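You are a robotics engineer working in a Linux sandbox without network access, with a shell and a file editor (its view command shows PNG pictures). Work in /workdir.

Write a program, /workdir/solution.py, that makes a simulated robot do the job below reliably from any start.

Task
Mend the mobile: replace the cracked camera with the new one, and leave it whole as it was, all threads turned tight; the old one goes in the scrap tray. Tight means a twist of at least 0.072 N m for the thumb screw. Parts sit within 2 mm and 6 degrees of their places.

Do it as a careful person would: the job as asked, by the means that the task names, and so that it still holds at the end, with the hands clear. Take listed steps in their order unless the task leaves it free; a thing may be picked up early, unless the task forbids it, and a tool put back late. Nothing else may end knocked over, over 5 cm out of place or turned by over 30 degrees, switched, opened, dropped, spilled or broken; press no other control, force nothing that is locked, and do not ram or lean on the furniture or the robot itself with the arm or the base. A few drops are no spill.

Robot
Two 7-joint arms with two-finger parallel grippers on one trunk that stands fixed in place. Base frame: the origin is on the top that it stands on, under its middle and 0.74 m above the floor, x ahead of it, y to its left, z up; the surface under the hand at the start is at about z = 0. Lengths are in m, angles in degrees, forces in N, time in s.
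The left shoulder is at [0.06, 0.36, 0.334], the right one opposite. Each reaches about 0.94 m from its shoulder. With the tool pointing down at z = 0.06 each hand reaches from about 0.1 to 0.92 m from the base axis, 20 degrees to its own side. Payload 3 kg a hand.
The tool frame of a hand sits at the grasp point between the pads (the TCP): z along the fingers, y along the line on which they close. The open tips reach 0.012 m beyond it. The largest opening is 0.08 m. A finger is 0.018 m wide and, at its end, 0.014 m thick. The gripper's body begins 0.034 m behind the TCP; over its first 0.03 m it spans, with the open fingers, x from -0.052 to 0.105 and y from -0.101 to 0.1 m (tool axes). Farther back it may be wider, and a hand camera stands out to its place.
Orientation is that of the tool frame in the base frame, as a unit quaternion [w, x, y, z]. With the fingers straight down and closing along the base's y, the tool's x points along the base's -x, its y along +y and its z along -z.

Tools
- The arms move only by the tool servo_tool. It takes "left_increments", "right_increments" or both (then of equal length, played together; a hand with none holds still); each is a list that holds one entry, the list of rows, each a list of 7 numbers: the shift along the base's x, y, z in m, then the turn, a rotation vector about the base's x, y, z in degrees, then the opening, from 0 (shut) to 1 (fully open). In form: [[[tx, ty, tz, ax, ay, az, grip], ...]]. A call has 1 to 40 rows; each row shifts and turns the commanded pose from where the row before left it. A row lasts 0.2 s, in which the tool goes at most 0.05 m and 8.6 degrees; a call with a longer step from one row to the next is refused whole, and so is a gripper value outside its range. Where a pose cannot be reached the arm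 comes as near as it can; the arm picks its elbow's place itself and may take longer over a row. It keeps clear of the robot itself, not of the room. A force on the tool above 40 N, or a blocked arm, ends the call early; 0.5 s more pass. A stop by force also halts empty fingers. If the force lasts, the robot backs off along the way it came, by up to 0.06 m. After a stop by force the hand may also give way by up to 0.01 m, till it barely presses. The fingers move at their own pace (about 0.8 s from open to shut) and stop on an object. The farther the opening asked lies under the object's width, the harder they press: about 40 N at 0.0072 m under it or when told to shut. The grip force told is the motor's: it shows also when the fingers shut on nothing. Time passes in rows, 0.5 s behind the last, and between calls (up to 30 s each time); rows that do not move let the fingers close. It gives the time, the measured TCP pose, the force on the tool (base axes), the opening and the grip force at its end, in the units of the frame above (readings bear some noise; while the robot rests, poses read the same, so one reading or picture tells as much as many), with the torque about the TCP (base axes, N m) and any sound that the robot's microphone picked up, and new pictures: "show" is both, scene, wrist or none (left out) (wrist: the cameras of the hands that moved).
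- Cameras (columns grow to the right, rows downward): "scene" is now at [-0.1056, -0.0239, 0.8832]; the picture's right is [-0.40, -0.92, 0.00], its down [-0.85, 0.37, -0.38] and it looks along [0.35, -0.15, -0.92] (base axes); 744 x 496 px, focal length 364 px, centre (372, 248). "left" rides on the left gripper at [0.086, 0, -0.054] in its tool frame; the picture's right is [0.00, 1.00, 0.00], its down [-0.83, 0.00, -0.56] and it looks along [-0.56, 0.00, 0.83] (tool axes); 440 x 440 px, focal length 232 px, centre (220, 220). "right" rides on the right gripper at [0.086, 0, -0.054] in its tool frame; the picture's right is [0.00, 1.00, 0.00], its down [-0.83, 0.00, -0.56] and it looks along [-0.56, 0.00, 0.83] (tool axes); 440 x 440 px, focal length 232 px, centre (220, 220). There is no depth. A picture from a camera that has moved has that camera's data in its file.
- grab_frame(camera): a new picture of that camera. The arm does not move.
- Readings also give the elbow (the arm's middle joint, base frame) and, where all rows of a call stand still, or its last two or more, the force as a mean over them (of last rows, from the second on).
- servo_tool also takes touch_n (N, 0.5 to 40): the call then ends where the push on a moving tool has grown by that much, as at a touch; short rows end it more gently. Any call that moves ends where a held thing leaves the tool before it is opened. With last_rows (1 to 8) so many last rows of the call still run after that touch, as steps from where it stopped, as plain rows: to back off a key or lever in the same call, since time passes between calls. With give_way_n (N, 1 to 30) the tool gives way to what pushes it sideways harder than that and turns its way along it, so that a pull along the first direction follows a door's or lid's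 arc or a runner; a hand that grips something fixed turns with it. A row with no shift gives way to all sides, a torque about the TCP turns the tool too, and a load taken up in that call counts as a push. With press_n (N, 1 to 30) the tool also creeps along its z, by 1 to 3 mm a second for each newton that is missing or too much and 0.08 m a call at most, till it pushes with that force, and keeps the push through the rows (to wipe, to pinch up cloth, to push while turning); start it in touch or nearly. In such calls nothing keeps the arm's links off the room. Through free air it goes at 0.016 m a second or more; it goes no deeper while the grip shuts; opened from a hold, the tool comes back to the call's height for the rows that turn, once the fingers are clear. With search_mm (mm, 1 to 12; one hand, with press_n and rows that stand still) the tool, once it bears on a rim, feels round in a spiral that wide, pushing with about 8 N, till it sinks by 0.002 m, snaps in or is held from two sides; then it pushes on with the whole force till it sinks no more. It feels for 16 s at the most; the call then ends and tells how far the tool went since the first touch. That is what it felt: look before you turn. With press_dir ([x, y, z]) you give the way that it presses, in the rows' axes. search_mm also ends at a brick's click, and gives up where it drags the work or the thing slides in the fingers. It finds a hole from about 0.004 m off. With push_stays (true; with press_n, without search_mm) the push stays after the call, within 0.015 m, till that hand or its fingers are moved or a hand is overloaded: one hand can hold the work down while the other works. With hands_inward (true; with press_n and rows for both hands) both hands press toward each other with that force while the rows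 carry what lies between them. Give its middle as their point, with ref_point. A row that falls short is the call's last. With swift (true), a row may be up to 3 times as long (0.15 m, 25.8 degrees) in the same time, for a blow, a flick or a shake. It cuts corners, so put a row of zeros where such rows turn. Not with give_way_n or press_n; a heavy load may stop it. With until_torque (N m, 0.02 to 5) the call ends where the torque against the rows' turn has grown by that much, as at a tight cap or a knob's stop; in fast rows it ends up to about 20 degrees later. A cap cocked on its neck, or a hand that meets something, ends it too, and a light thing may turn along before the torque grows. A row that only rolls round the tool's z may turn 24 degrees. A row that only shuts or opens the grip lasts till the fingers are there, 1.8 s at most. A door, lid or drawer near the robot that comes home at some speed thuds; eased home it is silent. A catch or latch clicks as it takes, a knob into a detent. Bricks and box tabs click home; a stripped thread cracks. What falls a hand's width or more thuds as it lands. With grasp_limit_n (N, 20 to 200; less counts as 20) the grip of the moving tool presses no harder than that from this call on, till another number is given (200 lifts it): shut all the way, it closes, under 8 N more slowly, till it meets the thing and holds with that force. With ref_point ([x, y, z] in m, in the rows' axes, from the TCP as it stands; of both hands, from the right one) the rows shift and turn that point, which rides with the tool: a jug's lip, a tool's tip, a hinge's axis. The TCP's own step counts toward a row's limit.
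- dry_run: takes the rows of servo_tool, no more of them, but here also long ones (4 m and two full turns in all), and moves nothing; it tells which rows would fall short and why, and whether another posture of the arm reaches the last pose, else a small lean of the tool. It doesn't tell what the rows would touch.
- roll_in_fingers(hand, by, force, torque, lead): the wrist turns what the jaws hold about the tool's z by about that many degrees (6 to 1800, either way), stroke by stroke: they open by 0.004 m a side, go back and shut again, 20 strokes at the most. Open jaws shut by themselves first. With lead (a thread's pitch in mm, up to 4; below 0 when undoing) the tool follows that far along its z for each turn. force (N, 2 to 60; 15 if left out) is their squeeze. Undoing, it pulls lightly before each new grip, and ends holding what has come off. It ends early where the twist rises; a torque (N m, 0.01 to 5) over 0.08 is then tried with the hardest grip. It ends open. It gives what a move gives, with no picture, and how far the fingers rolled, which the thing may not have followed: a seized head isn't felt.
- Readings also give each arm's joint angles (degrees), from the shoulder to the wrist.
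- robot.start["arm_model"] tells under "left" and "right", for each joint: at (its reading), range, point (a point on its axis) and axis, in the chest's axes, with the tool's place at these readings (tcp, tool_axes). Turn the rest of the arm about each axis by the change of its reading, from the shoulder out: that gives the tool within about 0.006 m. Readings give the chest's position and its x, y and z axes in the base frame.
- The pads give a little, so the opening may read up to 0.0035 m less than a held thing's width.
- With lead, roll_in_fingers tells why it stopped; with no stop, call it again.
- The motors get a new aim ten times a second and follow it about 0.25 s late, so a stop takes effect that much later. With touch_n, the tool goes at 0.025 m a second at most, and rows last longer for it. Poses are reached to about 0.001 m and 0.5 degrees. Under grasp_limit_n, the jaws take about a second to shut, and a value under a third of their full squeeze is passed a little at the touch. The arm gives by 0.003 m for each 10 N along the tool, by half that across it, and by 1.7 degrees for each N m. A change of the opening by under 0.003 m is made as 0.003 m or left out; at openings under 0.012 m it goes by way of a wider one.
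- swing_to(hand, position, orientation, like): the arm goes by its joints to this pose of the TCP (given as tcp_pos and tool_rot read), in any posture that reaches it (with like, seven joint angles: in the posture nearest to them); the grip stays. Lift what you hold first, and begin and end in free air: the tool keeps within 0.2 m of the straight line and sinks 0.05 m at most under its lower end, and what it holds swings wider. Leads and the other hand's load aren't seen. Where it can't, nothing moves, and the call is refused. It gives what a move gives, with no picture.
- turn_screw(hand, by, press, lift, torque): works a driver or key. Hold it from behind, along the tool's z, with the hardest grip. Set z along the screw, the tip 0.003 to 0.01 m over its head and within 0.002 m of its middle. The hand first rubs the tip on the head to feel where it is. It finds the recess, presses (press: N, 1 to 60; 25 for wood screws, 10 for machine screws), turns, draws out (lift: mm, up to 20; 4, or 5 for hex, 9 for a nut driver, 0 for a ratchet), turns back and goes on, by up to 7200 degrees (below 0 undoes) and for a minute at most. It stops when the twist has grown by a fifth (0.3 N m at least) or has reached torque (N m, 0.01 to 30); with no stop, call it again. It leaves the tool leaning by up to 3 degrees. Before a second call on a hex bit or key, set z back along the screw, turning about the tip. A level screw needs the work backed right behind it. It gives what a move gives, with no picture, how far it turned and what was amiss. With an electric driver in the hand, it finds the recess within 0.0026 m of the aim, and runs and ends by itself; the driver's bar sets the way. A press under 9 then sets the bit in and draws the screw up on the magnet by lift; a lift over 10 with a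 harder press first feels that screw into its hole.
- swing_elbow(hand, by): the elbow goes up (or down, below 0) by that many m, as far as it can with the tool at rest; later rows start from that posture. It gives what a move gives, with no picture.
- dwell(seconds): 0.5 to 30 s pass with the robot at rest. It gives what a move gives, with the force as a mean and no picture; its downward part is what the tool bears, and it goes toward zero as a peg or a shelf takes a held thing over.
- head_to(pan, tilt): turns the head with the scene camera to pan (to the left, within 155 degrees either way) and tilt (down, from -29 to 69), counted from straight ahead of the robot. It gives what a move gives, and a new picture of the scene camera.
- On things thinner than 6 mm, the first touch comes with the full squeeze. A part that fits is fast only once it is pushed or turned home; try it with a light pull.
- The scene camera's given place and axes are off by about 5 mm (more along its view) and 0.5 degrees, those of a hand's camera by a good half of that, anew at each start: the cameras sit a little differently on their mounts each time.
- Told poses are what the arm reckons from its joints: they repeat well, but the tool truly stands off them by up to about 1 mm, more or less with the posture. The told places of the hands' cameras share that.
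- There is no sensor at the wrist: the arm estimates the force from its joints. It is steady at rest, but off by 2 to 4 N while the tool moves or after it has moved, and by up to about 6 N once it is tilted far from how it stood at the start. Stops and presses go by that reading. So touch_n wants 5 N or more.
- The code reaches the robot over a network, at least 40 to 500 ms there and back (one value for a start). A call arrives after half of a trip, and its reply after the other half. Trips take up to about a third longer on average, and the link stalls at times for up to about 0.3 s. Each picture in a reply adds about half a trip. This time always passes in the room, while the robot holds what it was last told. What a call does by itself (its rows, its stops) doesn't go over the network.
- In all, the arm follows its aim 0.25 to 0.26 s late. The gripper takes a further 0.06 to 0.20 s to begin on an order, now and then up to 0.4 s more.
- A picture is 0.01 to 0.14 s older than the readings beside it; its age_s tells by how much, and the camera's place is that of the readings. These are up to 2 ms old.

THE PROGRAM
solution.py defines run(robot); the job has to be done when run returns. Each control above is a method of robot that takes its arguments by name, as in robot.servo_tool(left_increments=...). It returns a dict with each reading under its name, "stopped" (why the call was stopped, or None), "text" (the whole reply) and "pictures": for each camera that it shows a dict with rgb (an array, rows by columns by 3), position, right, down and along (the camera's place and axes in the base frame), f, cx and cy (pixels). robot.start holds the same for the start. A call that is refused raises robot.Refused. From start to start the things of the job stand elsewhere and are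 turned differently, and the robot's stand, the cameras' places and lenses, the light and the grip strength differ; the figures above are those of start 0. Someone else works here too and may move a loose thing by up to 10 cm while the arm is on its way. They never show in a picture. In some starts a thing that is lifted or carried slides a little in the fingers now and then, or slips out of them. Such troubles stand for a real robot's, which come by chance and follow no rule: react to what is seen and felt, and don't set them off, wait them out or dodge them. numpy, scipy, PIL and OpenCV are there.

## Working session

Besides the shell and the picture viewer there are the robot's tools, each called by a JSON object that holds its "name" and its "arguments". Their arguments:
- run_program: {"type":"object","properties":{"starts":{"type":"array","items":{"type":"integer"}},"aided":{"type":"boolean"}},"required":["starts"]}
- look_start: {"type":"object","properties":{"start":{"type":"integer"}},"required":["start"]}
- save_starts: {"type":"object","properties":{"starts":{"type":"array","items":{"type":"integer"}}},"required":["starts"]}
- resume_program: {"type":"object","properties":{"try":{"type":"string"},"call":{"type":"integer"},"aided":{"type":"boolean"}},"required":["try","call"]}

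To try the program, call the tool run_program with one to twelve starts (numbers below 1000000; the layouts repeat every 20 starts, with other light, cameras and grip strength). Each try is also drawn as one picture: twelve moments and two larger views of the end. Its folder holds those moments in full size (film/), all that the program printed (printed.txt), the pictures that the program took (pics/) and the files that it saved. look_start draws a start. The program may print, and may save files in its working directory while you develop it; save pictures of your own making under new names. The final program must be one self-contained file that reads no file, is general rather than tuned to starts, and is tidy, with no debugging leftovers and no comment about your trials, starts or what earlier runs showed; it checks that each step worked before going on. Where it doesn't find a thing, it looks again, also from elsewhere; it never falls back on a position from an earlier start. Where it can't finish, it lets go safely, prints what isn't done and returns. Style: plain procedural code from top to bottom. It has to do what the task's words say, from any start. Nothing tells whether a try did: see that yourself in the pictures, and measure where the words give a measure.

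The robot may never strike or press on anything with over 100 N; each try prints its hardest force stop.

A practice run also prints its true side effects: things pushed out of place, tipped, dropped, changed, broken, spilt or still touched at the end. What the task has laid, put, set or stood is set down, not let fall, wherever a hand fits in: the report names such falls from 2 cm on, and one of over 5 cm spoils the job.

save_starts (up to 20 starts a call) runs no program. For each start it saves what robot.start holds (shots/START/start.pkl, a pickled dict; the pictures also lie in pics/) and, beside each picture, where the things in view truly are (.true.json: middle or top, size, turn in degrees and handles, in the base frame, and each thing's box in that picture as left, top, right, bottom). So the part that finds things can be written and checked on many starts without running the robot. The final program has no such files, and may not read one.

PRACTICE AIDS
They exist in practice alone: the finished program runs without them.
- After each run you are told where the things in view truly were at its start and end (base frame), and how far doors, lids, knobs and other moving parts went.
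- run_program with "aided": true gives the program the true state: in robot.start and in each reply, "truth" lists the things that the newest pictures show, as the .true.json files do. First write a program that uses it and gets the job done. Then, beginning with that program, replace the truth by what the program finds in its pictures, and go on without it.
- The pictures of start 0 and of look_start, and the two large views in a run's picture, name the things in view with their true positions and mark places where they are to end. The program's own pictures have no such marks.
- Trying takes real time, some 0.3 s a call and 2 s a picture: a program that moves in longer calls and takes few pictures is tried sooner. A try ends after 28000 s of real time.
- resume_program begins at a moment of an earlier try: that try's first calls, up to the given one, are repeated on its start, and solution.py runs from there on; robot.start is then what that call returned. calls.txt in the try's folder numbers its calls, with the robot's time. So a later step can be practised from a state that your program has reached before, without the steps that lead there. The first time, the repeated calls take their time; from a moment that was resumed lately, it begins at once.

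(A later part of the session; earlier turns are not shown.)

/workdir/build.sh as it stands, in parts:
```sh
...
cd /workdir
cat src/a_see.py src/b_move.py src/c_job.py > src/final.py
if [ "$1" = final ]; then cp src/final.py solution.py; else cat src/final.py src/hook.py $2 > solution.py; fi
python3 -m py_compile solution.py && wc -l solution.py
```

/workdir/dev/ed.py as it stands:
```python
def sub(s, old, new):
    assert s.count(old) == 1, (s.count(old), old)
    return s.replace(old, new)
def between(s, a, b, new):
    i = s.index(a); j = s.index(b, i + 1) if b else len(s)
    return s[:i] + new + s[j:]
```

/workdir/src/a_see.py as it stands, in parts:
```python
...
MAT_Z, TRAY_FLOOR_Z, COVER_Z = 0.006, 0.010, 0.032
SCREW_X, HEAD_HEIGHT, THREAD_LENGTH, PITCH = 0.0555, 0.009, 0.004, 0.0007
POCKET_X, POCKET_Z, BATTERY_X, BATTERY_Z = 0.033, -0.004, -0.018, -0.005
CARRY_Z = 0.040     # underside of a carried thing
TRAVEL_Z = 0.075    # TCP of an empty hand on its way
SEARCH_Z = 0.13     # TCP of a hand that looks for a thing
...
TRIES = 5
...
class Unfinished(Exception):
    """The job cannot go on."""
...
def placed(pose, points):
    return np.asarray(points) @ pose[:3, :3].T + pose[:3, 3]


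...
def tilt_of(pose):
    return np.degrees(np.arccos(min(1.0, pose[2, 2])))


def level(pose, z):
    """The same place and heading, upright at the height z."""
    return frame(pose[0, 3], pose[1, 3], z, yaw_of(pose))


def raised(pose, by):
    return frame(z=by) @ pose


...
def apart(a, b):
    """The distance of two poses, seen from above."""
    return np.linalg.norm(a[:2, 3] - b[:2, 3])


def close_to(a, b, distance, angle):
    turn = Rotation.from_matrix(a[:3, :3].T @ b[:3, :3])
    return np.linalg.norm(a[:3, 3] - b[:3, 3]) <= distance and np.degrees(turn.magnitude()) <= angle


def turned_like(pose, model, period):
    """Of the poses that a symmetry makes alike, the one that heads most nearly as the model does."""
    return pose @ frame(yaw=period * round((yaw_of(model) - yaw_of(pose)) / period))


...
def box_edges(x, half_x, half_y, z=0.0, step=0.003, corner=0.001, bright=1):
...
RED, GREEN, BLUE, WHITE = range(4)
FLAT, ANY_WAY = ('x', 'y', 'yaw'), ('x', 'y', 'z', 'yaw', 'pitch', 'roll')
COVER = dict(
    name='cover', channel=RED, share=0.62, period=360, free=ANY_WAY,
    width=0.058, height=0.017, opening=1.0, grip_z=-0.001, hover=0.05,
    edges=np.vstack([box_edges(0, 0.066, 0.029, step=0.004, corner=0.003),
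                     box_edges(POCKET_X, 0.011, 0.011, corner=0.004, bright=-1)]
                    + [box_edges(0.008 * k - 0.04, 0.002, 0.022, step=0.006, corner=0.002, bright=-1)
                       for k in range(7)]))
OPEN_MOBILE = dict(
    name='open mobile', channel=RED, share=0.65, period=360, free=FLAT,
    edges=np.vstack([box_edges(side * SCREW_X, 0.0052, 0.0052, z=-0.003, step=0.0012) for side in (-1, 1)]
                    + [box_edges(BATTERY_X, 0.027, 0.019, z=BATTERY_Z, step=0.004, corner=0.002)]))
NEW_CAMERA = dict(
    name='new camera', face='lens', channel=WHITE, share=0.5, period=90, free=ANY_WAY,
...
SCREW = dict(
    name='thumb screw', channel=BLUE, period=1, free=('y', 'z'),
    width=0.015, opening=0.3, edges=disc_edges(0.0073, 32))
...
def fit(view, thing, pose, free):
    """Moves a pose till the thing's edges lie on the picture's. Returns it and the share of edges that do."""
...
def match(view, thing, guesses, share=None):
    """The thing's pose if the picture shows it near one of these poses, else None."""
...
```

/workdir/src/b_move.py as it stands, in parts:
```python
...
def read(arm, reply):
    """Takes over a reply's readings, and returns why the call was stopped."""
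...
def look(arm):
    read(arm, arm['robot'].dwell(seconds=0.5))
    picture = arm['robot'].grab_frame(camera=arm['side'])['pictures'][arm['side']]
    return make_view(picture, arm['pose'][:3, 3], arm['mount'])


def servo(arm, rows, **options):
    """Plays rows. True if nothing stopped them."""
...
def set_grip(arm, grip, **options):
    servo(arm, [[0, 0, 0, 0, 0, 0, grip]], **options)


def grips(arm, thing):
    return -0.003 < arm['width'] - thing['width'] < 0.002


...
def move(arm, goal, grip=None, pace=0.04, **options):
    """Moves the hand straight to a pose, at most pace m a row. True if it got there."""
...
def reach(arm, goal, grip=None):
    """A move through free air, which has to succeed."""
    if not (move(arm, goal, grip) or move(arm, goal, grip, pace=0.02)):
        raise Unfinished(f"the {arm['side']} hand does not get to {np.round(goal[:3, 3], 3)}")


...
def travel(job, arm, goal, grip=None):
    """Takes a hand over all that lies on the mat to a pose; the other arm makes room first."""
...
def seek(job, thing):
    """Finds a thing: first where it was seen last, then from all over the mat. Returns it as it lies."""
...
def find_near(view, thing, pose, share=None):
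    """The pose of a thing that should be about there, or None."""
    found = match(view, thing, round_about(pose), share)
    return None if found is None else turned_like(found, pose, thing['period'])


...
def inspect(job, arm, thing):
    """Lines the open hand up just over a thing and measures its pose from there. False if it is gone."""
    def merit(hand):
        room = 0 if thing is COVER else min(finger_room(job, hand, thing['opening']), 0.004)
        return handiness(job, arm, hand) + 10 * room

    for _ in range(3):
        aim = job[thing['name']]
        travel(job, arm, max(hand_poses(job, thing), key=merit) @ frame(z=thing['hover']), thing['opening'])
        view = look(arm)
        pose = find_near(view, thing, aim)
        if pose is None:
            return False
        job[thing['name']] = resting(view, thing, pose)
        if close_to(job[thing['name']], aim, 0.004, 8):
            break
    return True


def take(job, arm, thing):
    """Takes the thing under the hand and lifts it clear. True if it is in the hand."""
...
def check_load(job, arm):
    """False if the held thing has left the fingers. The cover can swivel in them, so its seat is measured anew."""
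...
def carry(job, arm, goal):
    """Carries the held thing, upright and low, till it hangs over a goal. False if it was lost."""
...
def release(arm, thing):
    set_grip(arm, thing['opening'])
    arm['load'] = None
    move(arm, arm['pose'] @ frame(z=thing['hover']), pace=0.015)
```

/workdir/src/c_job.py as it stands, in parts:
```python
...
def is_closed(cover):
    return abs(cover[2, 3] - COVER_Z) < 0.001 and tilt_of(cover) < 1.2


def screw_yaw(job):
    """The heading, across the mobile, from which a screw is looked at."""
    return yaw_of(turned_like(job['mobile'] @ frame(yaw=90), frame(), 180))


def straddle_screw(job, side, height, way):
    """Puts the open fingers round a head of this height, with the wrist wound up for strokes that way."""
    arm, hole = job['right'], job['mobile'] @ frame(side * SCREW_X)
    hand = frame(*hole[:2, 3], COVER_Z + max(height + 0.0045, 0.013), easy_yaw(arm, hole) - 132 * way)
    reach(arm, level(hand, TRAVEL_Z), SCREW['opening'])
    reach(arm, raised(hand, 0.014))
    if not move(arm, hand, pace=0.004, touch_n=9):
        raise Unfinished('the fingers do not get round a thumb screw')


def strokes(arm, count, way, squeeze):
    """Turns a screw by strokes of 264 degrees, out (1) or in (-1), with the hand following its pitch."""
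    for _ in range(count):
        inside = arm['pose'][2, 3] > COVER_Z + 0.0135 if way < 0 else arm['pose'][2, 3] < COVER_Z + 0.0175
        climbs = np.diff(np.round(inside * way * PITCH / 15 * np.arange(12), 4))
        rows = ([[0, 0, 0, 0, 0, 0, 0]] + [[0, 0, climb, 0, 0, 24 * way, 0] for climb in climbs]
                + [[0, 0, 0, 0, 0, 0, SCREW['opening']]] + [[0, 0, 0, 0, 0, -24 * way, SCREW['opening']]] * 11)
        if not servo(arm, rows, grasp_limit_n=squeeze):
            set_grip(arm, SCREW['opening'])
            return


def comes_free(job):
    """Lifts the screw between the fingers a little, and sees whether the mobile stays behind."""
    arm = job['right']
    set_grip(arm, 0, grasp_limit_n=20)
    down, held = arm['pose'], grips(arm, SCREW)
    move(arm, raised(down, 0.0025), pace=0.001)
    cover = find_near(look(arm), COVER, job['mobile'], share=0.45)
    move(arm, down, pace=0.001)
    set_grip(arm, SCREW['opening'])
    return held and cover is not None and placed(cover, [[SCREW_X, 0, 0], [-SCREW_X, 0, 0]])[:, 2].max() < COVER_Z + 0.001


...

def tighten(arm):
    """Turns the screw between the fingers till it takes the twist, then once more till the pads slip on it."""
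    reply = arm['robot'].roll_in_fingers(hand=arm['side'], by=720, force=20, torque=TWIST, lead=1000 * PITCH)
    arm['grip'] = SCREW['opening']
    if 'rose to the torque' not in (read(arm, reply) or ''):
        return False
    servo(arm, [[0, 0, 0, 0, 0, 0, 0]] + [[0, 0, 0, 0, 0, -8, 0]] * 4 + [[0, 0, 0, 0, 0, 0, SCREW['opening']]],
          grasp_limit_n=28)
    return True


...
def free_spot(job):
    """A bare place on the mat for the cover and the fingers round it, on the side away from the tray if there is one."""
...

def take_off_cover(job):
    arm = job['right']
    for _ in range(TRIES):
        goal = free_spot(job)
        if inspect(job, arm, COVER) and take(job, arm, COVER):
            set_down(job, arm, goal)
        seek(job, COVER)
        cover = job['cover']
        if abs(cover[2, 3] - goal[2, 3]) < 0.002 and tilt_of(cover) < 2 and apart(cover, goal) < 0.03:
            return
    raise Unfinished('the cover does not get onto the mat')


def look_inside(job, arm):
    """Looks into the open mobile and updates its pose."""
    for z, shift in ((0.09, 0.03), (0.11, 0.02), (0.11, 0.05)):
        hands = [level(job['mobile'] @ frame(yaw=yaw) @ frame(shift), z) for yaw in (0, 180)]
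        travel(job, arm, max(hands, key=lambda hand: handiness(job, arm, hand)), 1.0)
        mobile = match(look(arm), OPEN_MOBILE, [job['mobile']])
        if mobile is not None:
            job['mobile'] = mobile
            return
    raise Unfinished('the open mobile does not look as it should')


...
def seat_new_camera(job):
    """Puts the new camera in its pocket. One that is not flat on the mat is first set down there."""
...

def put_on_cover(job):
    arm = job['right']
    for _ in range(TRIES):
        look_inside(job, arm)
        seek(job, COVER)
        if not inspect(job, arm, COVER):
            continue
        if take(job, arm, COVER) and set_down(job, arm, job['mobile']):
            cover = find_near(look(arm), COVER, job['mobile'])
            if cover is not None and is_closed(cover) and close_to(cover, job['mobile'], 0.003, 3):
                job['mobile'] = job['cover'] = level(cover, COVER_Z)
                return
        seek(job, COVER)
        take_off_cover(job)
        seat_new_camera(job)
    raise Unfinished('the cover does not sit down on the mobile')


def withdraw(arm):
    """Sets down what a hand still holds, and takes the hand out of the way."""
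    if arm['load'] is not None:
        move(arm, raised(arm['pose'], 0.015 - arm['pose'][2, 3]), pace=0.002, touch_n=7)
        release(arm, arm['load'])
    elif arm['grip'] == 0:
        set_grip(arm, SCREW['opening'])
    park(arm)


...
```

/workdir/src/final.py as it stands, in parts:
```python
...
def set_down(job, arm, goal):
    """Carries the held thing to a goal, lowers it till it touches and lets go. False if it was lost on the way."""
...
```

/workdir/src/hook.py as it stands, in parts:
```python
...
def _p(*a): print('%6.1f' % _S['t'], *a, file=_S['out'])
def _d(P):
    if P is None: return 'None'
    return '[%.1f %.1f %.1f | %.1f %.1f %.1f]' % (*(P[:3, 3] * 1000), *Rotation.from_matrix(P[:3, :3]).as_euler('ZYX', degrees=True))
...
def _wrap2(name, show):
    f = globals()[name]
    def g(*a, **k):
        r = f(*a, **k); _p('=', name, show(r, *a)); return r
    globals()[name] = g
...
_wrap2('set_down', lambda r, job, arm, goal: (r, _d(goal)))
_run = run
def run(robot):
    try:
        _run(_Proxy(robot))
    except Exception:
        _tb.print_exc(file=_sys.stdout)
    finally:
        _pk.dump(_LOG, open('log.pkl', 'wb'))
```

View /workdir/dev/m.png

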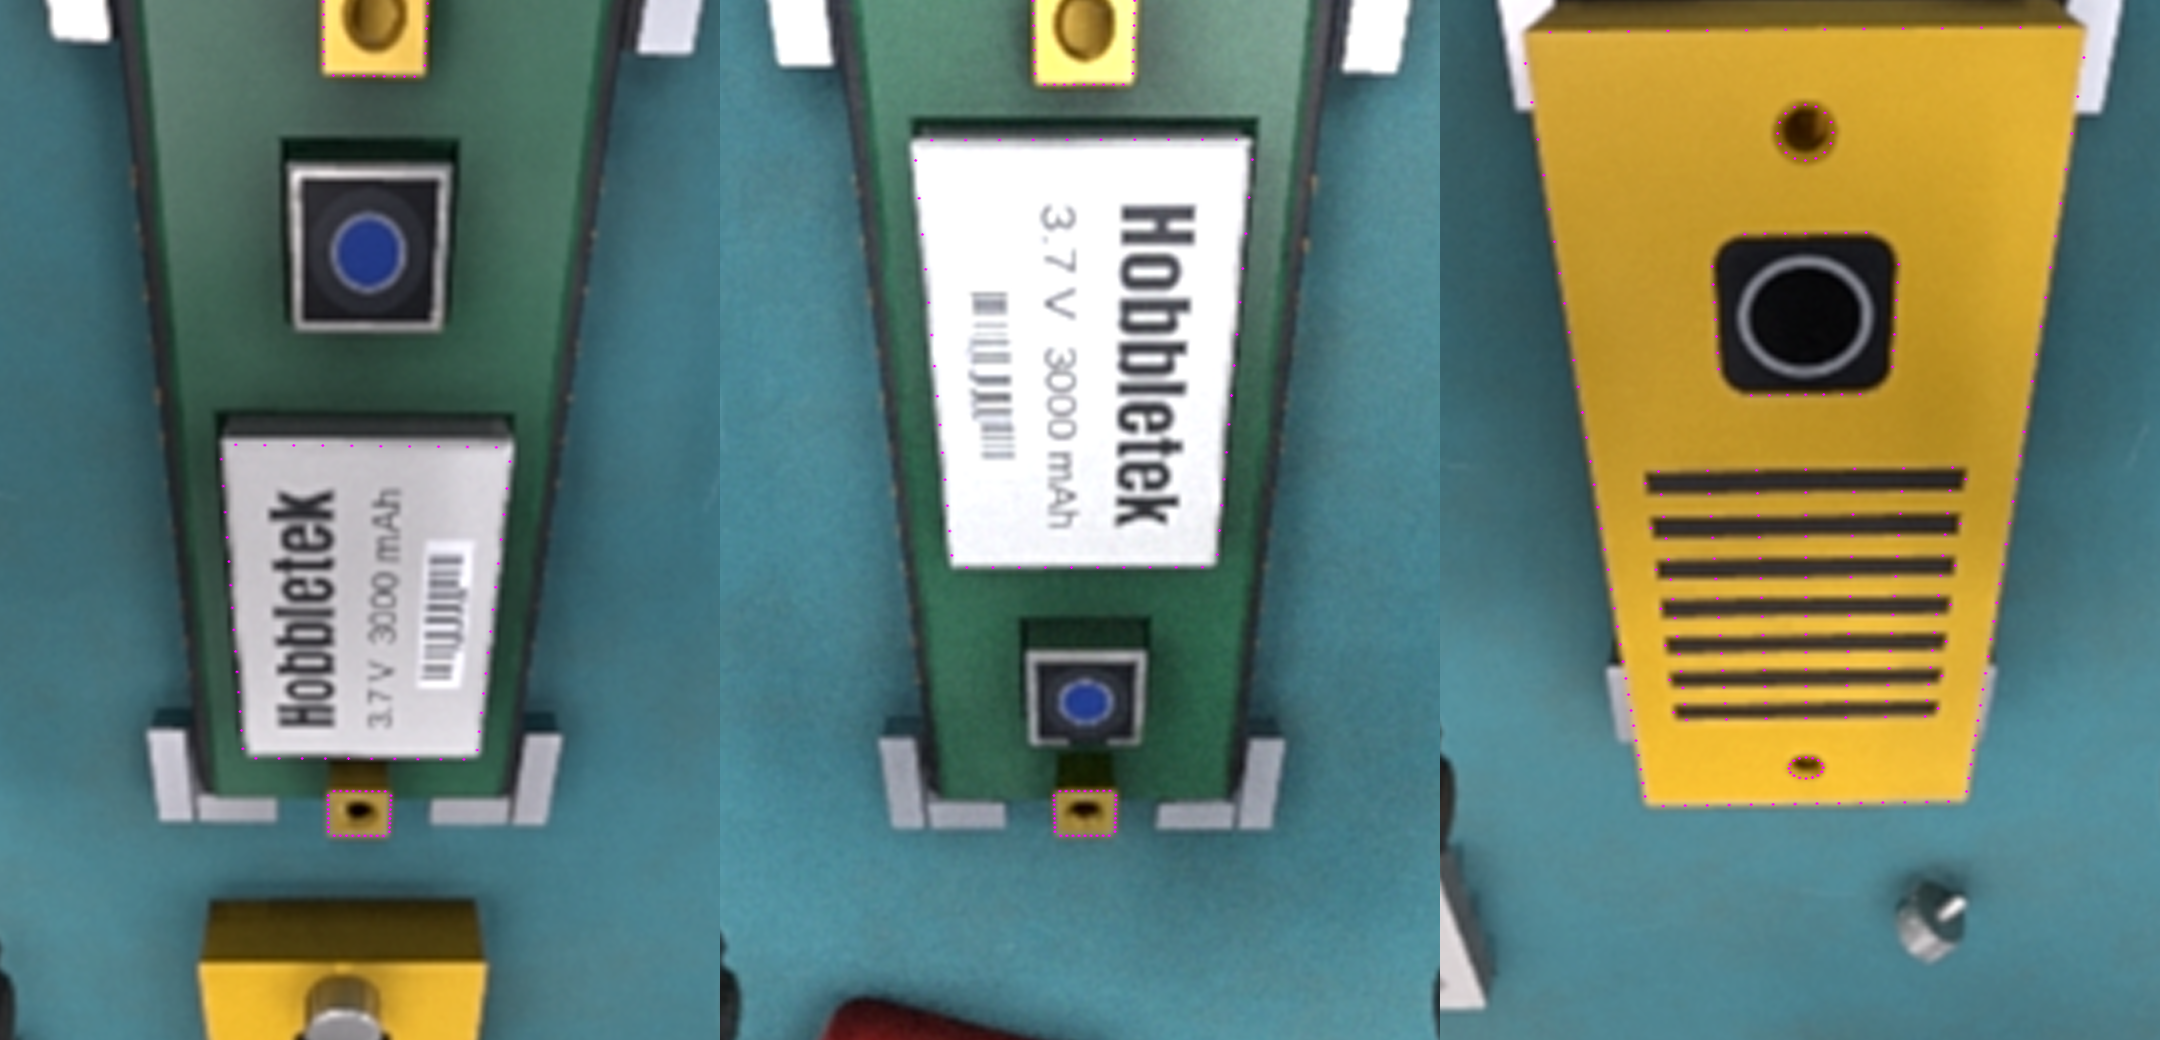

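```bash
cd /workdir; cat dev/ed.py; cp -r src src_v020; cat > dev/p1.py <<'E'
exec(open('/workdir/dev/ed.py').read())
import re
def rep(path, old, new):
    s=open(path).read(); assert s.count(old)==1,(path,old,s.count(old)); open(path,'w').write(s.replace(old,new))
A,B,C='src/a_see.py','src/b_move.py','src/c_job.py'
rep(A,"""OPEN_MOBILE = dict(
    name='open mobile', channel=RED, share=0.65, period=360, free=FLAT,
    edges=np.vstack([box_edges(side * SCREW_X, 0.0052, 0.0052, z=-0.003, step=0.0012) for side in (-1, 1)]
                    + [box_edges(BATTERY_X, 0.027, 0.019, z=BATTERY_Z, step=0.004, corner=0.002)]))
""","""POSTS = dict(
    name='screw posts', channel=RED,
    edges=np.vstack([box_edges(side * SCREW_X, 0.0052, 0.0052, z=-0.003, step=0.0012) for side in (-1, 1)]))
OPEN_MOBILE = dict(
    name='open mobile', channel=RED, share=0.65, period=360, free=FLAT,
    edges=np.vstack([POSTS['edges'], box_edges(BATTERY_X, 0.027, 0.019, z=BATTERY_Z, step=0.004, corner=0.002)]))
""")
rep(A,"POCKET_X, POCKET_Z, BATTERY_X","SCREW_HOLES = np.array([[-SCREW_X, 0, 0], [SCREW_X, 0, 0]])\nPOCKET_X, POCKET_Z, BATTERY_X")
rep(A,"TRAVEL_Z = 0.075","HANGING_Z = 0.008   # lift of the cover at which its screws hang just clear of their threads\nTRAVEL_Z = 0.075")
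rep(A,"def turned_like(",'''def halfway(start, goal):
    step = np.linalg.inv(start) @ goal
    step[:3, :3] = Rotation.from_rotvec(Rotation.from_matrix(step[:3, :3]).as_rotvec() / 2).as_matrix()
    step[:3, 3] /= 2
    return start @ step


def turned_like(''')
rep(C,"""        mobile = match(look(arm), OPEN_MOBILE, [job['mobile']])
        if mobile is not None:
            job['mobile'] = mobile
            return
""","""        view = look(arm)
        mobile = match(view, OPEN_MOBILE, [job['mobile']])
        if mobile is not None:
            exact, seen = fit(view, POSTS, mobile, FLAT)
            job['mobile'] = exact if seen > 0.8 else mobile
            return
""")
rep(C,"""    cover = find_near(look(arm), COVER, job['mobile'], share=0.45)
    move(arm, down, pace=0.001)
    set_grip(arm, SCREW['opening'])
    return held and cover is not None and placed(cover, [[SCREW_X, 0, 0], [-SCREW_X, 0, 0]])[:, 2].max() < COVER_Z + 0.001
""","""    cover = find_near(look(arm), COVER, job['cover'], share=0.45)
    move(arm, down, pace=0.001)
    set_grip(arm, SCREW['opening'])
    return held and cover is not None and placed(cover - job['cover'], SCREW_HOLES)[:, 2].max() < 0.001
""")
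rep(C,"def tighten(arm):",'''def free_caught_screws(job):
    """Frees the screws of a cover that has dropped onto the mobile.

    A screw that its thread has only just caught has to go in a little before it comes out.
    """
    arm = job['right']
    posts = placed(job['mobile'], SCREW_HOLES)
    holes = placed(turned_like(job['cover'], job['mobile'], 180), SCREW_HOLES)
    for side, off in zip((-1, 1), holes - posts):
        if np.linalg.norm(off[:2]) > 0.0025 or off[2] > 0.007:
            continue
        for _ in range(TRIES):
            straddle_screw(job, side, HEAD_HEIGHT + THREAD_LENGTH, 0)
            servo(arm, [[0, 0, 0, 0, 0, 0, 0]] + [[0, 0, 0, 0, 0, turn, 0] for turn in [-24] * 4 + [0] + [24] * 8],
                  grasp_limit_n=20)
            if comes_free(job):
                break
        else:
            raise Unfinished('a thumb screw does not come out of its thread')


def tighten(arm):''')
rep(C,"""    reach(arm, level(hand, TRAVEL_Z), SCREW['opening'])
    reach(arm, raised(hand, 0.014))""","""    travel(job, arm, level(hand, TRAVEL_Z), SCREW['opening'])
    reach(arm, raised(hand, 0.014))""")
rep(C,"""        seek(job, COVER)
        cover = job['cover']
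        if abs(cover[2, 3] - goal[2, 3]) < 0.002 and tilt_of(cover) < 2 and apart(cover, goal) < 0.03:
            return
""","""        seek(job, COVER)
        cover = job['cover']
        if abs(cover[2, 3] - goal[2, 3]) < 0.002 and tilt_of(cover) < 2 and apart(cover, goal) < 0.03:
            return
        if inspect(job, arm, COVER):
            free_caught_screws(job)
""")
s=open(C).read()
a=s.index("def put_on_cover"); b=s.index("def withdraw")
s=s[:a]+'''def lower_cover(job, arm):
    """Lines the held cover's screws up just over their threads, and lets it settle on the mobile from there.

    A thread pulls a screw into line as it catches it, and flings it out if the cover cannot follow.
    The arm's joints stick and jump, so it is nudged by half of what is amiss till it stands right.
    """
    goal = raised(job['mobile'], HANGING_Z)
    if not carry(job, arm, goal):
        return
    move(arm, raised(goal, 0.004) @ np.linalg.inv(arm['in_hand']), pace=0.005)
    if not check_load(job, arm):
        return
    for tolerance in np.linspace(0.00025, 0.0007, 60):
        off = placed(arm['pose'] @ arm['in_hand'] - goal, SCREW_HOLES)
        if not grips(arm, COVER) or (np.linalg.norm(off[:, :2], axis=1).max() < tolerance
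                                     and abs(off[:, 2]).max() < 0.001):
            break
        move(arm, halfway(arm['pose'], goal @ np.linalg.inv(arm['in_hand'])))
    job['cover'] = job['mobile']
    release(arm, COVER)


def put_on_cover(job):
    arm = job['right']
    for _ in range(TRIES):
        look_inside(job, arm)
        seek(job, COVER)
        if not inspect(job, arm, COVER):
            continue
        if take(job, arm, COVER):
            lower_cover(job, arm)
        seek(job, COVER)
        if not inspect(job, arm, COVER):
            continue
        if is_closed(job['cover']) and close_to(job['cover'], job['mobile'], 0.003, 3):
            job['mobile'] = job['cover'] = level(job['cover'], COVER_Z)
            return
        if apart(job['cover'], job['mobile']) < 0.15 and job['cover'][2, 3] > MAT_Z + COVER['height'] + 0.002:
            free_caught_screws(job)
            take_off_cover(job)
            seat_new_camera(job)
    raise Unfinished('the cover does not sit down on the mobile')


'''+s[b:]
s=s.replace("""        inside = arm['pose'][2, 3] > COVER_Z + 0.0135 if way < 0 else arm['pose'][2, 3] < COVER_Z + 0.0175
        climbs = np.diff(np.round(inside * way * PITCH / 15 * np.arange(12), 4))
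""","""        follows = arm['pose'][2, 3] > COVER_Z + 0.0135 if way < 0 else arm['pose'][2, 3] < COVER_Z + 0.0175
        climbs = np.diff(np.round(follows * way * PITCH / 15 * np.arange(12), 4))
""")
open(C,'w').write(s)
E
python3 dev/p1.py; ./build.sh
```

```text
def sub(s, old, new):
    assert s.count(old) == 1, (s.count(old), old)
    return s.replace(old, new)
def between(s, a, b, new):
    i = s.index(a); j = s.index(b, i + 1) if b else len(s)
    return s[:i] + new + s[j:]
1104 solution.py
```

```bash
cd /workdir; cat > dev/p2.py <<'E'
exec(open('/workdir/dev/ed.py').read())
C='src/c_job.py'; s=open(C).read()
s=between(s,"def take_off_cover","def look_inside",'''def locate_cover(job):
    """Finds the cover and leaves the right hand over it."""
    for _ in range(TRIES):
        seek(job, COVER)
        if inspect(job, job['right'], COVER):
            return
    raise Unfinished('the cover does not stay in sight')


def lies_on_mat(cover):
    return abs(cover[2, 3] - MAT_Z - COVER['height']) < 0.002 and tilt_of(cover) < 2


def take_off_cover(job):
    arm = job['right']
    for _ in range(TRIES):
        goal = free_spot(job)
        locate_cover(job)
        if take(job, arm, COVER):
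            set_down(job, arm, goal)
        locate_cover(job)
        if lies_on_mat(job['cover']):
            return
        free_caught_screws(job)
    raise Unfinished('the cover does not get onto the mat')


''')
s=between(s,"def put_on_cover","def withdraw",'''def put_on_cover(job):
    arm = job['right']
    for _ in range(TRIES):
        look_inside(job, arm)
        locate_cover(job)
        if take(job, arm, COVER):
            lower_cover(job, arm)
        locate_cover(job)
        if is_closed(job['cover']) and close_to(job['cover'], job['mobile'], 0.003, 3):
            job['mobile'] = job['cover'] = level(job['cover'], COVER_Z)
            return
        if not lies_on_mat(job['cover']):
            free_caught_screws(job)
            take_off_cover(job)
        seat_new_camera(job)
    raise Unfinished('the cover does not sit down on the mobile')


''')
s=sub(s,"placed(cover - job['cover'], SCREW_HOLES)[:, 2].max() < 0.001","hole_offsets(cover, job['cover'])[:, 2].max() < 0.001")
s=sub(s,"placed(arm['pose'] @ arm['in_hand'] - goal, SCREW_HOLES)","hole_offsets(arm['pose'] @ arm['in_hand'], goal)")
s=sub(s,"""    posts = placed(job['mobile'], SCREW_HOLES)
    holes = placed(turned_like(job['cover'], job['mobile'], 180), SCREW_HOLES)
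    for side, off in zip((-1, 1), holes - posts):
""","""    for side, off in zip((-1, 1), hole_offsets(turned_like(job['cover'], job['mobile'], 180), job['mobile'])):
""")
s=sub(s,"def screw_yaw(job):",'''def hole_offsets(cover, model):
    """How far the two screw holes of the cover lie from where another pose of it has them."""
    holes = [[-SCREW_X, 0, 0], [SCREW_X, 0, 0]]
    return placed(cover, holes) - placed(model, holes)


def screw_yaw(job):''')
open(C,'w').write(s)
A='src/a_see.py'; s=open(A).read()
s=sub(s,"SCREW_HOLES = np.array([[-SCREW_X, 0, 0], [SCREW_X, 0, 0]])\n","")
open(A,'w').write(s)
H='src/hook.py'; s=open(H).read()
s=sub(s,"_run = run\n","""_release = release
def release(arm, thing):
    if thing is COVER and arm['load'] is not None: _p('= release cover at', _d(arm['pose'] @ arm['in_hand']))
    _release(arm, thing)
_wrap2('look_inside', lambda r, job, arm: _d(job['mobile']))
_run = run
""")
s=sub(s,"        _pk.dump(_LOG, open('log.pkl', 'wb'))\n","        _pk.dump(_LOG, open('log.pkl', 'wb'))\n")
open(H,'w').write(s)
E
python3 dev/p2.py; ./build.sh
```

```text
1120 solution.py
```

{"name": "run_program", "arguments": {"starts": [25,38,14,7], "aided": true}}

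```text
start 25: the program ran to its end; ended at 572 s after 263 calls; force stops 0; side effects: none; picture: runs/036_start25/film.png
truly, at the start (base frame, m): new camera middle [0.204, -0.112, 0.013], turned -80.0 degrees; yellow back cover middle [0.295, 0.03, 0.023], turned -90.0 degrees; thumb screw middle [0.295, 0.086, 0.032], turned -90.0 degrees; thumb screw middle [0.295, -0.025, 0.032], turned -90.0 degrees; scrap top [0.375, -0.19, 0.01], turned -90.0 degrees; rugged mobile leaflet middle [0.588, 0.023, 0.133], turned -90.0 degrees; scrap tray middle [0.375, -0.19, 0.017], turned -90.0 degrees; teal work mat middle [0.31, 0.03, 0.008], turned -90.0 degrees
truly, at the end (base frame, m): thick phone battery middle [0.295, 0.049, 0.021], turned -91.0 degrees; new camera middle [0.295, -0.002, 0.022], turned -91.0 degrees; yellow back cover middle [0.295, 0.03, 0.023], turned -91.0 degrees; thumb screw middle [0.296, 0.086, 0.032], turned 93.0 degrees; thumb screw middle [0.294, -0.025, 0.032], turned 71.0 degrees; cracked camera middle [0.375, -0.192, 0.017], turned 0.0 degrees; scrap top [0.375, -0.19, 0.01], turned -90.0 degrees
The mobile is mended.

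start 38: the program ran to its end; ended at 612 s after 271 calls; force stops 0; side effects: none; picture: runs/036_start38/film.png
truly, at the start (base frame, m): new camera middle [0.203, 0.122, 0.013], turned -26.0 degrees; yellow back cover middle [0.295, 0.03, 0.023], turned -90.0 degrees; thumb screw middle [0.295, 0.086, 0.032], turned -90.0 degrees; thumb screw middle [0.295, -0.025, 0.032], turned -90.0 degrees; scrap top [0.375, -0.19, 0.01], turned -90.0 degrees; rugged mobile leaflet middle [0.58, 0.015, 0.133], turned -89.0 degrees; scrap tray middle [0.375, -0.19, 0.017], turned -90.0 degrees; rugged mobile middle [0.295, 0.03, 0.018], turned -90.0 degrees; teal work mat middle [0.31, 0.03, 0.008], turned -90.0 degrees
truly, at the end (base frame, m): yellow back cover middle [0.295, 0.03, 0.023], turned -91.0 degrees; thumb screw middle [0.296, 0.086, 0.032], turned 64.0 degrees; thumb screw middle [0.294, -0.025, 0.032], turned 111.0 degrees; cracked camera middle [0.375, -0.192, 0.017], turned 0.0 degrees; scrap top [0.375, -0.19, 0.01], turned -90.0 degrees
The mobile is mended.

start 14: the program ran to its end; ended at 615 s after 278 calls; force stops 0; side effects: none; picture: runs/036_start14/film.png
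truly, at the start (base frame, m): new camera middle [0.175, -0.141, 0.013], turned -33.0 degrees; yellow back cover middle [0.295, 0.03, 0.023], turned -90.0 degrees; scrap top [0.259, -0.134, 0.01], turned 74.0 degrees; rugged mobile leaflet middle [0.573, 0.042, 0.133], turned -90.0 degrees; teal work mat middle [0.31, 0.03, 0.008], turned -90.0 degrees; rugged mobile middle [0.295, 0.03, 0.018], turned -90.0 degrees; scrap tray middle [0.259, -0.134, 0.017], turned 74.0 degrees
truly, at the end (base frame, m): thick phone battery middle [0.296, 0.048, 0.021], turned -91.0 degrees; new camera middle [0.295, -0.002, 0.022], turned -1.0 degrees; yellow back cover middle [0.295, 0.03, 0.023], turned -91.0 degrees; cracked camera middle [0.258, -0.134, 0.017], turned 163.0 degrees; scrap top [0.259, -0.134, 0.01], turned 74.0 degrees
The mobile is mended.

start 7: the program ran to its end; ended at 282 s after 147 calls; force stops 0; side effects: none; picture: runs/036_start7/film.png
truly, at the start (base frame, m): new camera middle [0.192, -0.084, 0.013], turned -132.0 degrees; yellow back cover middle [0.295, -0.02, 0.023], turned -90.0 degrees; scrap top [0.165, -0.209, 0.01], turned 30.0 degrees; rugged mobile leaflet middle [0.578, -0.037, 0.133], turned -91.0 degrees; teal work mat middle [0.31, -0.02, 0.008], turned -90.0 degrees; rugged mobile middle [0.295, -0.02, 0.018], turned -90.0 degrees
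truly, at the end (base frame, m): thick phone battery middle [0.295, -0.001, 0.021], turned -89.0 degrees; new camera middle [0.192, -0.084, 0.013], turned -132.0 degrees; yellow back cover middle [0.296, 0.151, 0.015], turned -90.0 degrees; cracked camera middle [0.199, -0.214, 0.017], turned -59.0 degrees; scrap top [0.165, -0.209, 0.01], turned 30.0 degrees
Stopped because the cracked camera cannot be brought to its place. Not done: put the cracked camera in the scrap tray, seat the new camera, put on the cover, tighten the screws.
```

```bash
cd /workdir; tail -32 runs/036_start7/trace.txt | cut -c1-330; for s in 25 38 14; do echo; grep -E "release cover|look_inside \[|look_at_screw \(" runs/036_start$s/trace.txt | cut -c1-150; grep -c "move<lower_cover" runs/036_start$s/trace.txt; grep '!!' runs/036_start$s/trace.txt | grep -v "changed by as much" | cut -c1-300; done
```

```text
 238.0 = inspect (True, None, 0.017, '[295.4 150.2 23.1 | -90.2 -0.1 -0.0]')
 239.8   #114 move<reach<rise_to r [0.2953, 0.1499, 0.1703] w 0.0795 F [1.9, -1.0, -0.8] J [60, 15, 5, 125, -2, 40, -23] 
 242.5   #115 swing<park<scrap_old_camera r [0.4499, -0.3605, 0.4501] w 0.0795 F [1.2, 0.3, -0.4] J [0, -31, 0, 132, 0, 79, 0] 
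 245.3   #116 swing<travel<look_over l [0.2946, -0.0531, 0.2199] w 0.0799 F [-0.9, 1.2, 0.5] J [50, -3, 10, 140, 0, 42, -45] 
 246.4   #117 move<reach<travel l [0.2948, -0.053, 0.1298] w 0.0799 F [-0.7, 0.5, 0.8] J [50, 9, 10, 142, -3, 29, -43] 
 247.5 v20 spot seek<scrap_old_camera cracked camera [294.9 -49.6 33.5 | -88.3 -0.9 0.8] 0.79 true [([0.295, -0.052], 0.028, -90.0, 0)]
 249.7   #120 move<reach<travel l [0.163, -0.2119, 0.1299] w 0.0799 F [0.4, 0.4, -0.9] J [66, 23, 14, 120, -9, 38, -34] 
 250.7 v21 spot seek<scrap_old_camera scrap tray [164.5 -208.5 10.0 | 30.1 0.0 0.0] 0.00 true [([0.165, -0.209], 0.028, 30.0, 0)]
 252.7   #123 move<reach<travel l [0.2951, -0.0497, 0.0751] w 0.0287 F [-0.8, 0.6, -1.0] J [55, 17, 5, 142, -4, 20, -25] 
 253.4   #124 move<reach<travel l [0.2953, -0.0499, 0.072] w 0.0287 F [-0.7, -0.5, -0.6] J [55, 18, 5, 142, -5, 20, -25] 
 254.5 v22 find_near inspect<scrap_old_camera cracked camera [294.4 -51.6 28.9 | -89.3 -2.3 -1.0] 0.83 true [([0.295, -0.052], 0.028, -90.0, 0)]
 255.4   #127 move<reach<travel l [0.2941, -0.0514, 0.0661] w 0.0287 F [-1.2, 0.0, -0.3] J [55, 19, 5, 142, -5, 20, -26] 
 256.5 v23 find_near inspect<scrap_old_camera cracked camera [294.1 -51.0 29.2 | -88.1 -2.3 0.2] 0.83 true [([0.295, -0.052], 0.028, -90.0, 0)]
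 256.5 = inspect (True, 'cracks', 0.013, '[294.1 -51.7 28.0 | -88.0 0.0 0.0]')
 257.5   #130 move<reach<take l [0.2933, -0.053, 0.0521] w 0.0287 F [0.4, 0.7, 1.4] J [57, 21, 3, 141, -4, 18, -25] 
 259.3   #131 move<take<scrap_old_camera l [0.2952, -0.0509, 0.0313] w 0.029 F [-1.4, 0.9, 1.7] J [56, 24, 3, 141, -4, 15, -25] 
 260.6   #132 set_grip<take<scrap_old_camera l [0.2951, -0.051, 0.0314] w 0.0172 F [-1.6, 0.5, 0.2] J [57, 24, 3, 140, -4, 15, -25] 
 262.4   #133 move<take<scrap_old_camera l [0.2945, -0.0511, 0.0572] w 0.0172 F [-1.4, 1.1, -0.7] J [56, 20, 4, 142, -3, 18, -25] 
 263.4 = check_load (True, '[0.7 0.0 -3.4 | 0.0 0.0 0.0]')
 266.0   #135 move<carry<put_in_tray l [0.1969, -0.2119, 0.0564] w 0.0172 F [-0.3, 0.8, -0.5] J [77, 32, 0, 118, 0, 29, 13] 
 267.1 = check_load (True, '[0.7 0.0 -3.4 | 0.0 0.0 0.0]')
 267.8   #137 move<carry<put_in_tray l [0.1969, -0.2119, 0.0566] w 0.0172 F [-0.2, 0.7, -0.4] J [77, 32, 0, 118, 0, 29, 13] 
 268.9 = check_load (True, '[0.7 0.0 -3.4 | 0.0 0.0 0.0]')
 269.6   #139 move<carry<put_in_tray l [0.1969, -0.2119, 0.0566] w 0.0172 F [-0.2, 0.8, -0.3] J [77, 32, 0, 118, 0, 29, 13] 
 270.7 = check_load (True, '[0.7 0.0 -3.4 | 0.0 0.0 0.0]')
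 271.4   #141 move<carry<put_in_tray l [0.1969, -0.2119, 0.0566] w 0.0172 F [-0.1, 0.7, -0.4] J [77, 32, 0, 118, 0, 29, 13] 
 272.5 = check_load (True, '[0.7 0.0 -3.4 | 0.0 0.0 0.0]')
 275.2   #143 move<withdraw l [0.1972, -0.2128, 0.04] w 0.0172 F [0.9, 0.5, 1.7] J [77, 35, 0, 118, 0, 28, 13] !! stopped in row 11 (left hand): the force on the tool changed by as much as was asked; the commanded pose now lies on the row's line, as far along as the tool got
 276.2   #144 set_grip<release<release l [0.1971, -0.2128, 0.04] w 0.029 F [-0.1, 0.0, 0.3] J [77, 35, 0, 118, 0, 28, 13] 
 277.3   #145 move<release<release l [0.197, -0.212, 0.0748] w 0.029 F [-0.1, 0.8, -1.0] J [77, 30, 0, 119, 0, 31, 13] 
 278.5   #146 move<reach<rise_to l [0.1968, -0.2122, 0.1708] w 0.029 F [0.0, 0.4, -0.6] J [76, 19, 1, 119, 0, 42, 13] 
 282.0   #147 swing<park<withdraw l [0.4199, 0.4802, 0.4501] w 0.029 F [-0.8, -0.3, 0.2] J [-20, -32, 1, 133, 1, 80, -19] 

  64.3 = look_at_screw ('8.7', [([0.295, 0.086], 0.041, -90.0, 0), ([0.295, -0.025], 0.041, -90.0, 0)])
 133.4 = look_at_screw ('8.3', [([0.294, 0.086], 0.045, 96.0, 0), ([0.295, -0.025], 0.041, -90.0, 0)])
 235.7 = release cover at [294.0 202.0 23.2 | -89.4 -0.1 -0.0]
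 300.9 = look_inside [294.0 30.5 32.0 | -89.6 0.0 0.0]
 328.9 = look_inside [294.0 30.6 32.0 | -89.6 0.0 0.0]
 341.4 = look_inside [293.8 31.5 32.0 | -89.9 0.0 0.0]
 375.8 = release cover at [293.8 31.3 40.6 | -89.9 0.2 -0.0]
 389.4 = look_at_screw ('12.4', [([0.294, 0.086], 0.045, 95.0, 0), ([0.294, -0.025], 0.045, 99.0, 0)])
 479.1 = look_at_screw ('8.8', [([0.296, 0.086], 0.045, 94.0, 0), ([0.294, -0.025], 0.041, 71.0, 0)])
 482.8 = look_at_screw ('13.3', [([0.296, 0.086], 0.045, 94.0, 0), ([0.294, -0.025], 0.041, 71.0, 0)])
 566.3 = look_at_screw ('9.0', [([0.296, 0.086], 0.041, 93.0, 0), ([0.294, -0.025], 0.041, 71.0, 0)])
9
 471.0   #236 tighten<do_up_screws r [0.2936, -0.024, 0.0447] w 0.0241 F [-0.3, -2.1, -1.0] J [45, 17, 8, 153, -11, 11, -89] !! the twist at the wrist rose to the torque asked for >> fingers rolled: 64.0 strokes: 4
 557.3   #256 tighten<do_up_screws r [0.2955, 0.0863, 0.0458] w 0.0241 F [-0.8, -0.9, -0.5] J [44, 26, 16, 134, -19, 21, -96] !! the twist at the wrist rose to the torque asked for >> fingers rolled: 63.0 strokes: 3

  65.1 = look_at_screw ('8.4', [([0.295, 0.086], 0.041, -90.0, 0), ([0.295, -0.025], 0.041, -90.0, 0)])
 135.9 = look_at_screw ('8.6', [([0.295, 0.086], 0.045, 109.0, 0), ([0.296, -0.026], 0.041, -89.0, 0)])
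 242.6 = release cover at [295.3 201.3 23.2 | -89.5 0.1 0.1]
 315.7 = look_inside [294.8 31.1 32.0 | -89.4 0.0 0.0]
 344.9 = look_inside [294.8 30.9 32.0 | -89.5 0.0 0.0]
 352.5 = look_inside [294.9 30.9 32.0 | -89.5 0.0 0.0]
 395.7 = release cover at [294.9 30.8 39.7 | -89.6 -0.1 -0.0]
 410.9 = look_at_screw ('12.6', [([0.295, 0.086], 0.045, 109.0, 0), ([0.296, -0.025], 0.045, 113.0, 0)])
 503.1 = look_at_screw ('8.1', [([0.296, 0.086], 0.045, 108.0, 0), ([0.295, -0.025], 0.041, 111.0, 0)])
 506.9 = look_at_screw ('12.4', [([0.296, 0.086], 0.045, 108.0, 0), ([0.295, -0.025], 0.041, 111.0, 0)])
 606.4 = look_at_screw ('8.5', [([0.296, 0.086], 0.041, 64.0, 0), ([0.294, -0.025], 0.041, 111.0, 0)])
16
 494.4   #244 tighten<do_up_screws r [0.295, -0.0243, 0.0455] w 0.0239 F [0.4, -1.1, 1.8] J [44, 17, 8, 152, -14, 11, -100] !! the twist at the wrist rose to the torque asked for >> fingers rolled: 65.0 strokes: 4
 599.8   #264 tighten<do_up_screws r [0.2955, 0.0856, 0.0445] w 0.0232 F [-0.2, -1.7, 0.5] J [58, 25, 4, 135, -4, 20, -8] !! the twist at the wrist rose to the torque asked for >> fingers rolled: 342.0 strokes: 4

  66.5 = look_at_screw ('8.7', [([0.295, 0.086], 0.041, -90.0, 0), ([0.295, -0.025], 0.041, -90.0, 0)])
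 137.2 = look_at_screw ('8.6', [([0.295, 0.086], 0.045, 86.0, 0), ([0.296, -0.025], 0.041, -90.0, 0)])
 244.8 = release cover at [295.8 200.1 23.2 | -90.2 0.1 -0.0]
 312.0 = look_inside [294.9 30.6 32.0 | -89.9 0.0 0.0]
 344.1 = look_inside [294.7 30.5 32.0 | -90.1 0.0 0.0]
 357.3 = look_inside [295.2 30.7 32.0 | -90.4 0.0 0.0]
 406.0 = release cover at [295.1 30.6 40.2 | -90.3 -0.0 0.1]
 420.6 = look_at_screw ('12.5', [([0.295, 0.086], 0.045, 86.0, 0), ([0.294, -0.025], 0.045, 119.0, 0)])
 512.4 = look_at_screw ('8.1', [([0.296, 0.086], 0.045, 85.0, 0), ([0.294, -0.025], 0.041, 116.0, 0)])
 516.2 = look_at_screw ('12.5', [([0.296, 0.086], 0.045, 85.0, 0), ([0.294, -0.025], 0.041, 116.0, 0)])
 609.3 = look_at_screw ('8.4', [([0.296, 0.086], 0.041, 80.0, 0), ([0.294, -0.025], 0.041, 116.0, 0)])
20
 503.6   #251 tighten<do_up_screws r [0.2953, -0.025, 0.0449] w 0.0241 F [0.2, -0.4, 0.3] J [47, 17, 6, 153, -10, 11, -91] !! the twist at the wrist rose to the torque asked for >> fingers rolled: 64.0 strokes: 4
 600.8   #271 tighten<do_up_screws r [0.2971, 0.086, 0.0452] w 0.0238 F [-0.2, -0.7, -0.2] J [48, 26, 12, 135, -15, 21, -83] !! the twist at the wrist rose to the torque asked for >> fingers rolled: 65.0 strokes: 4
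```

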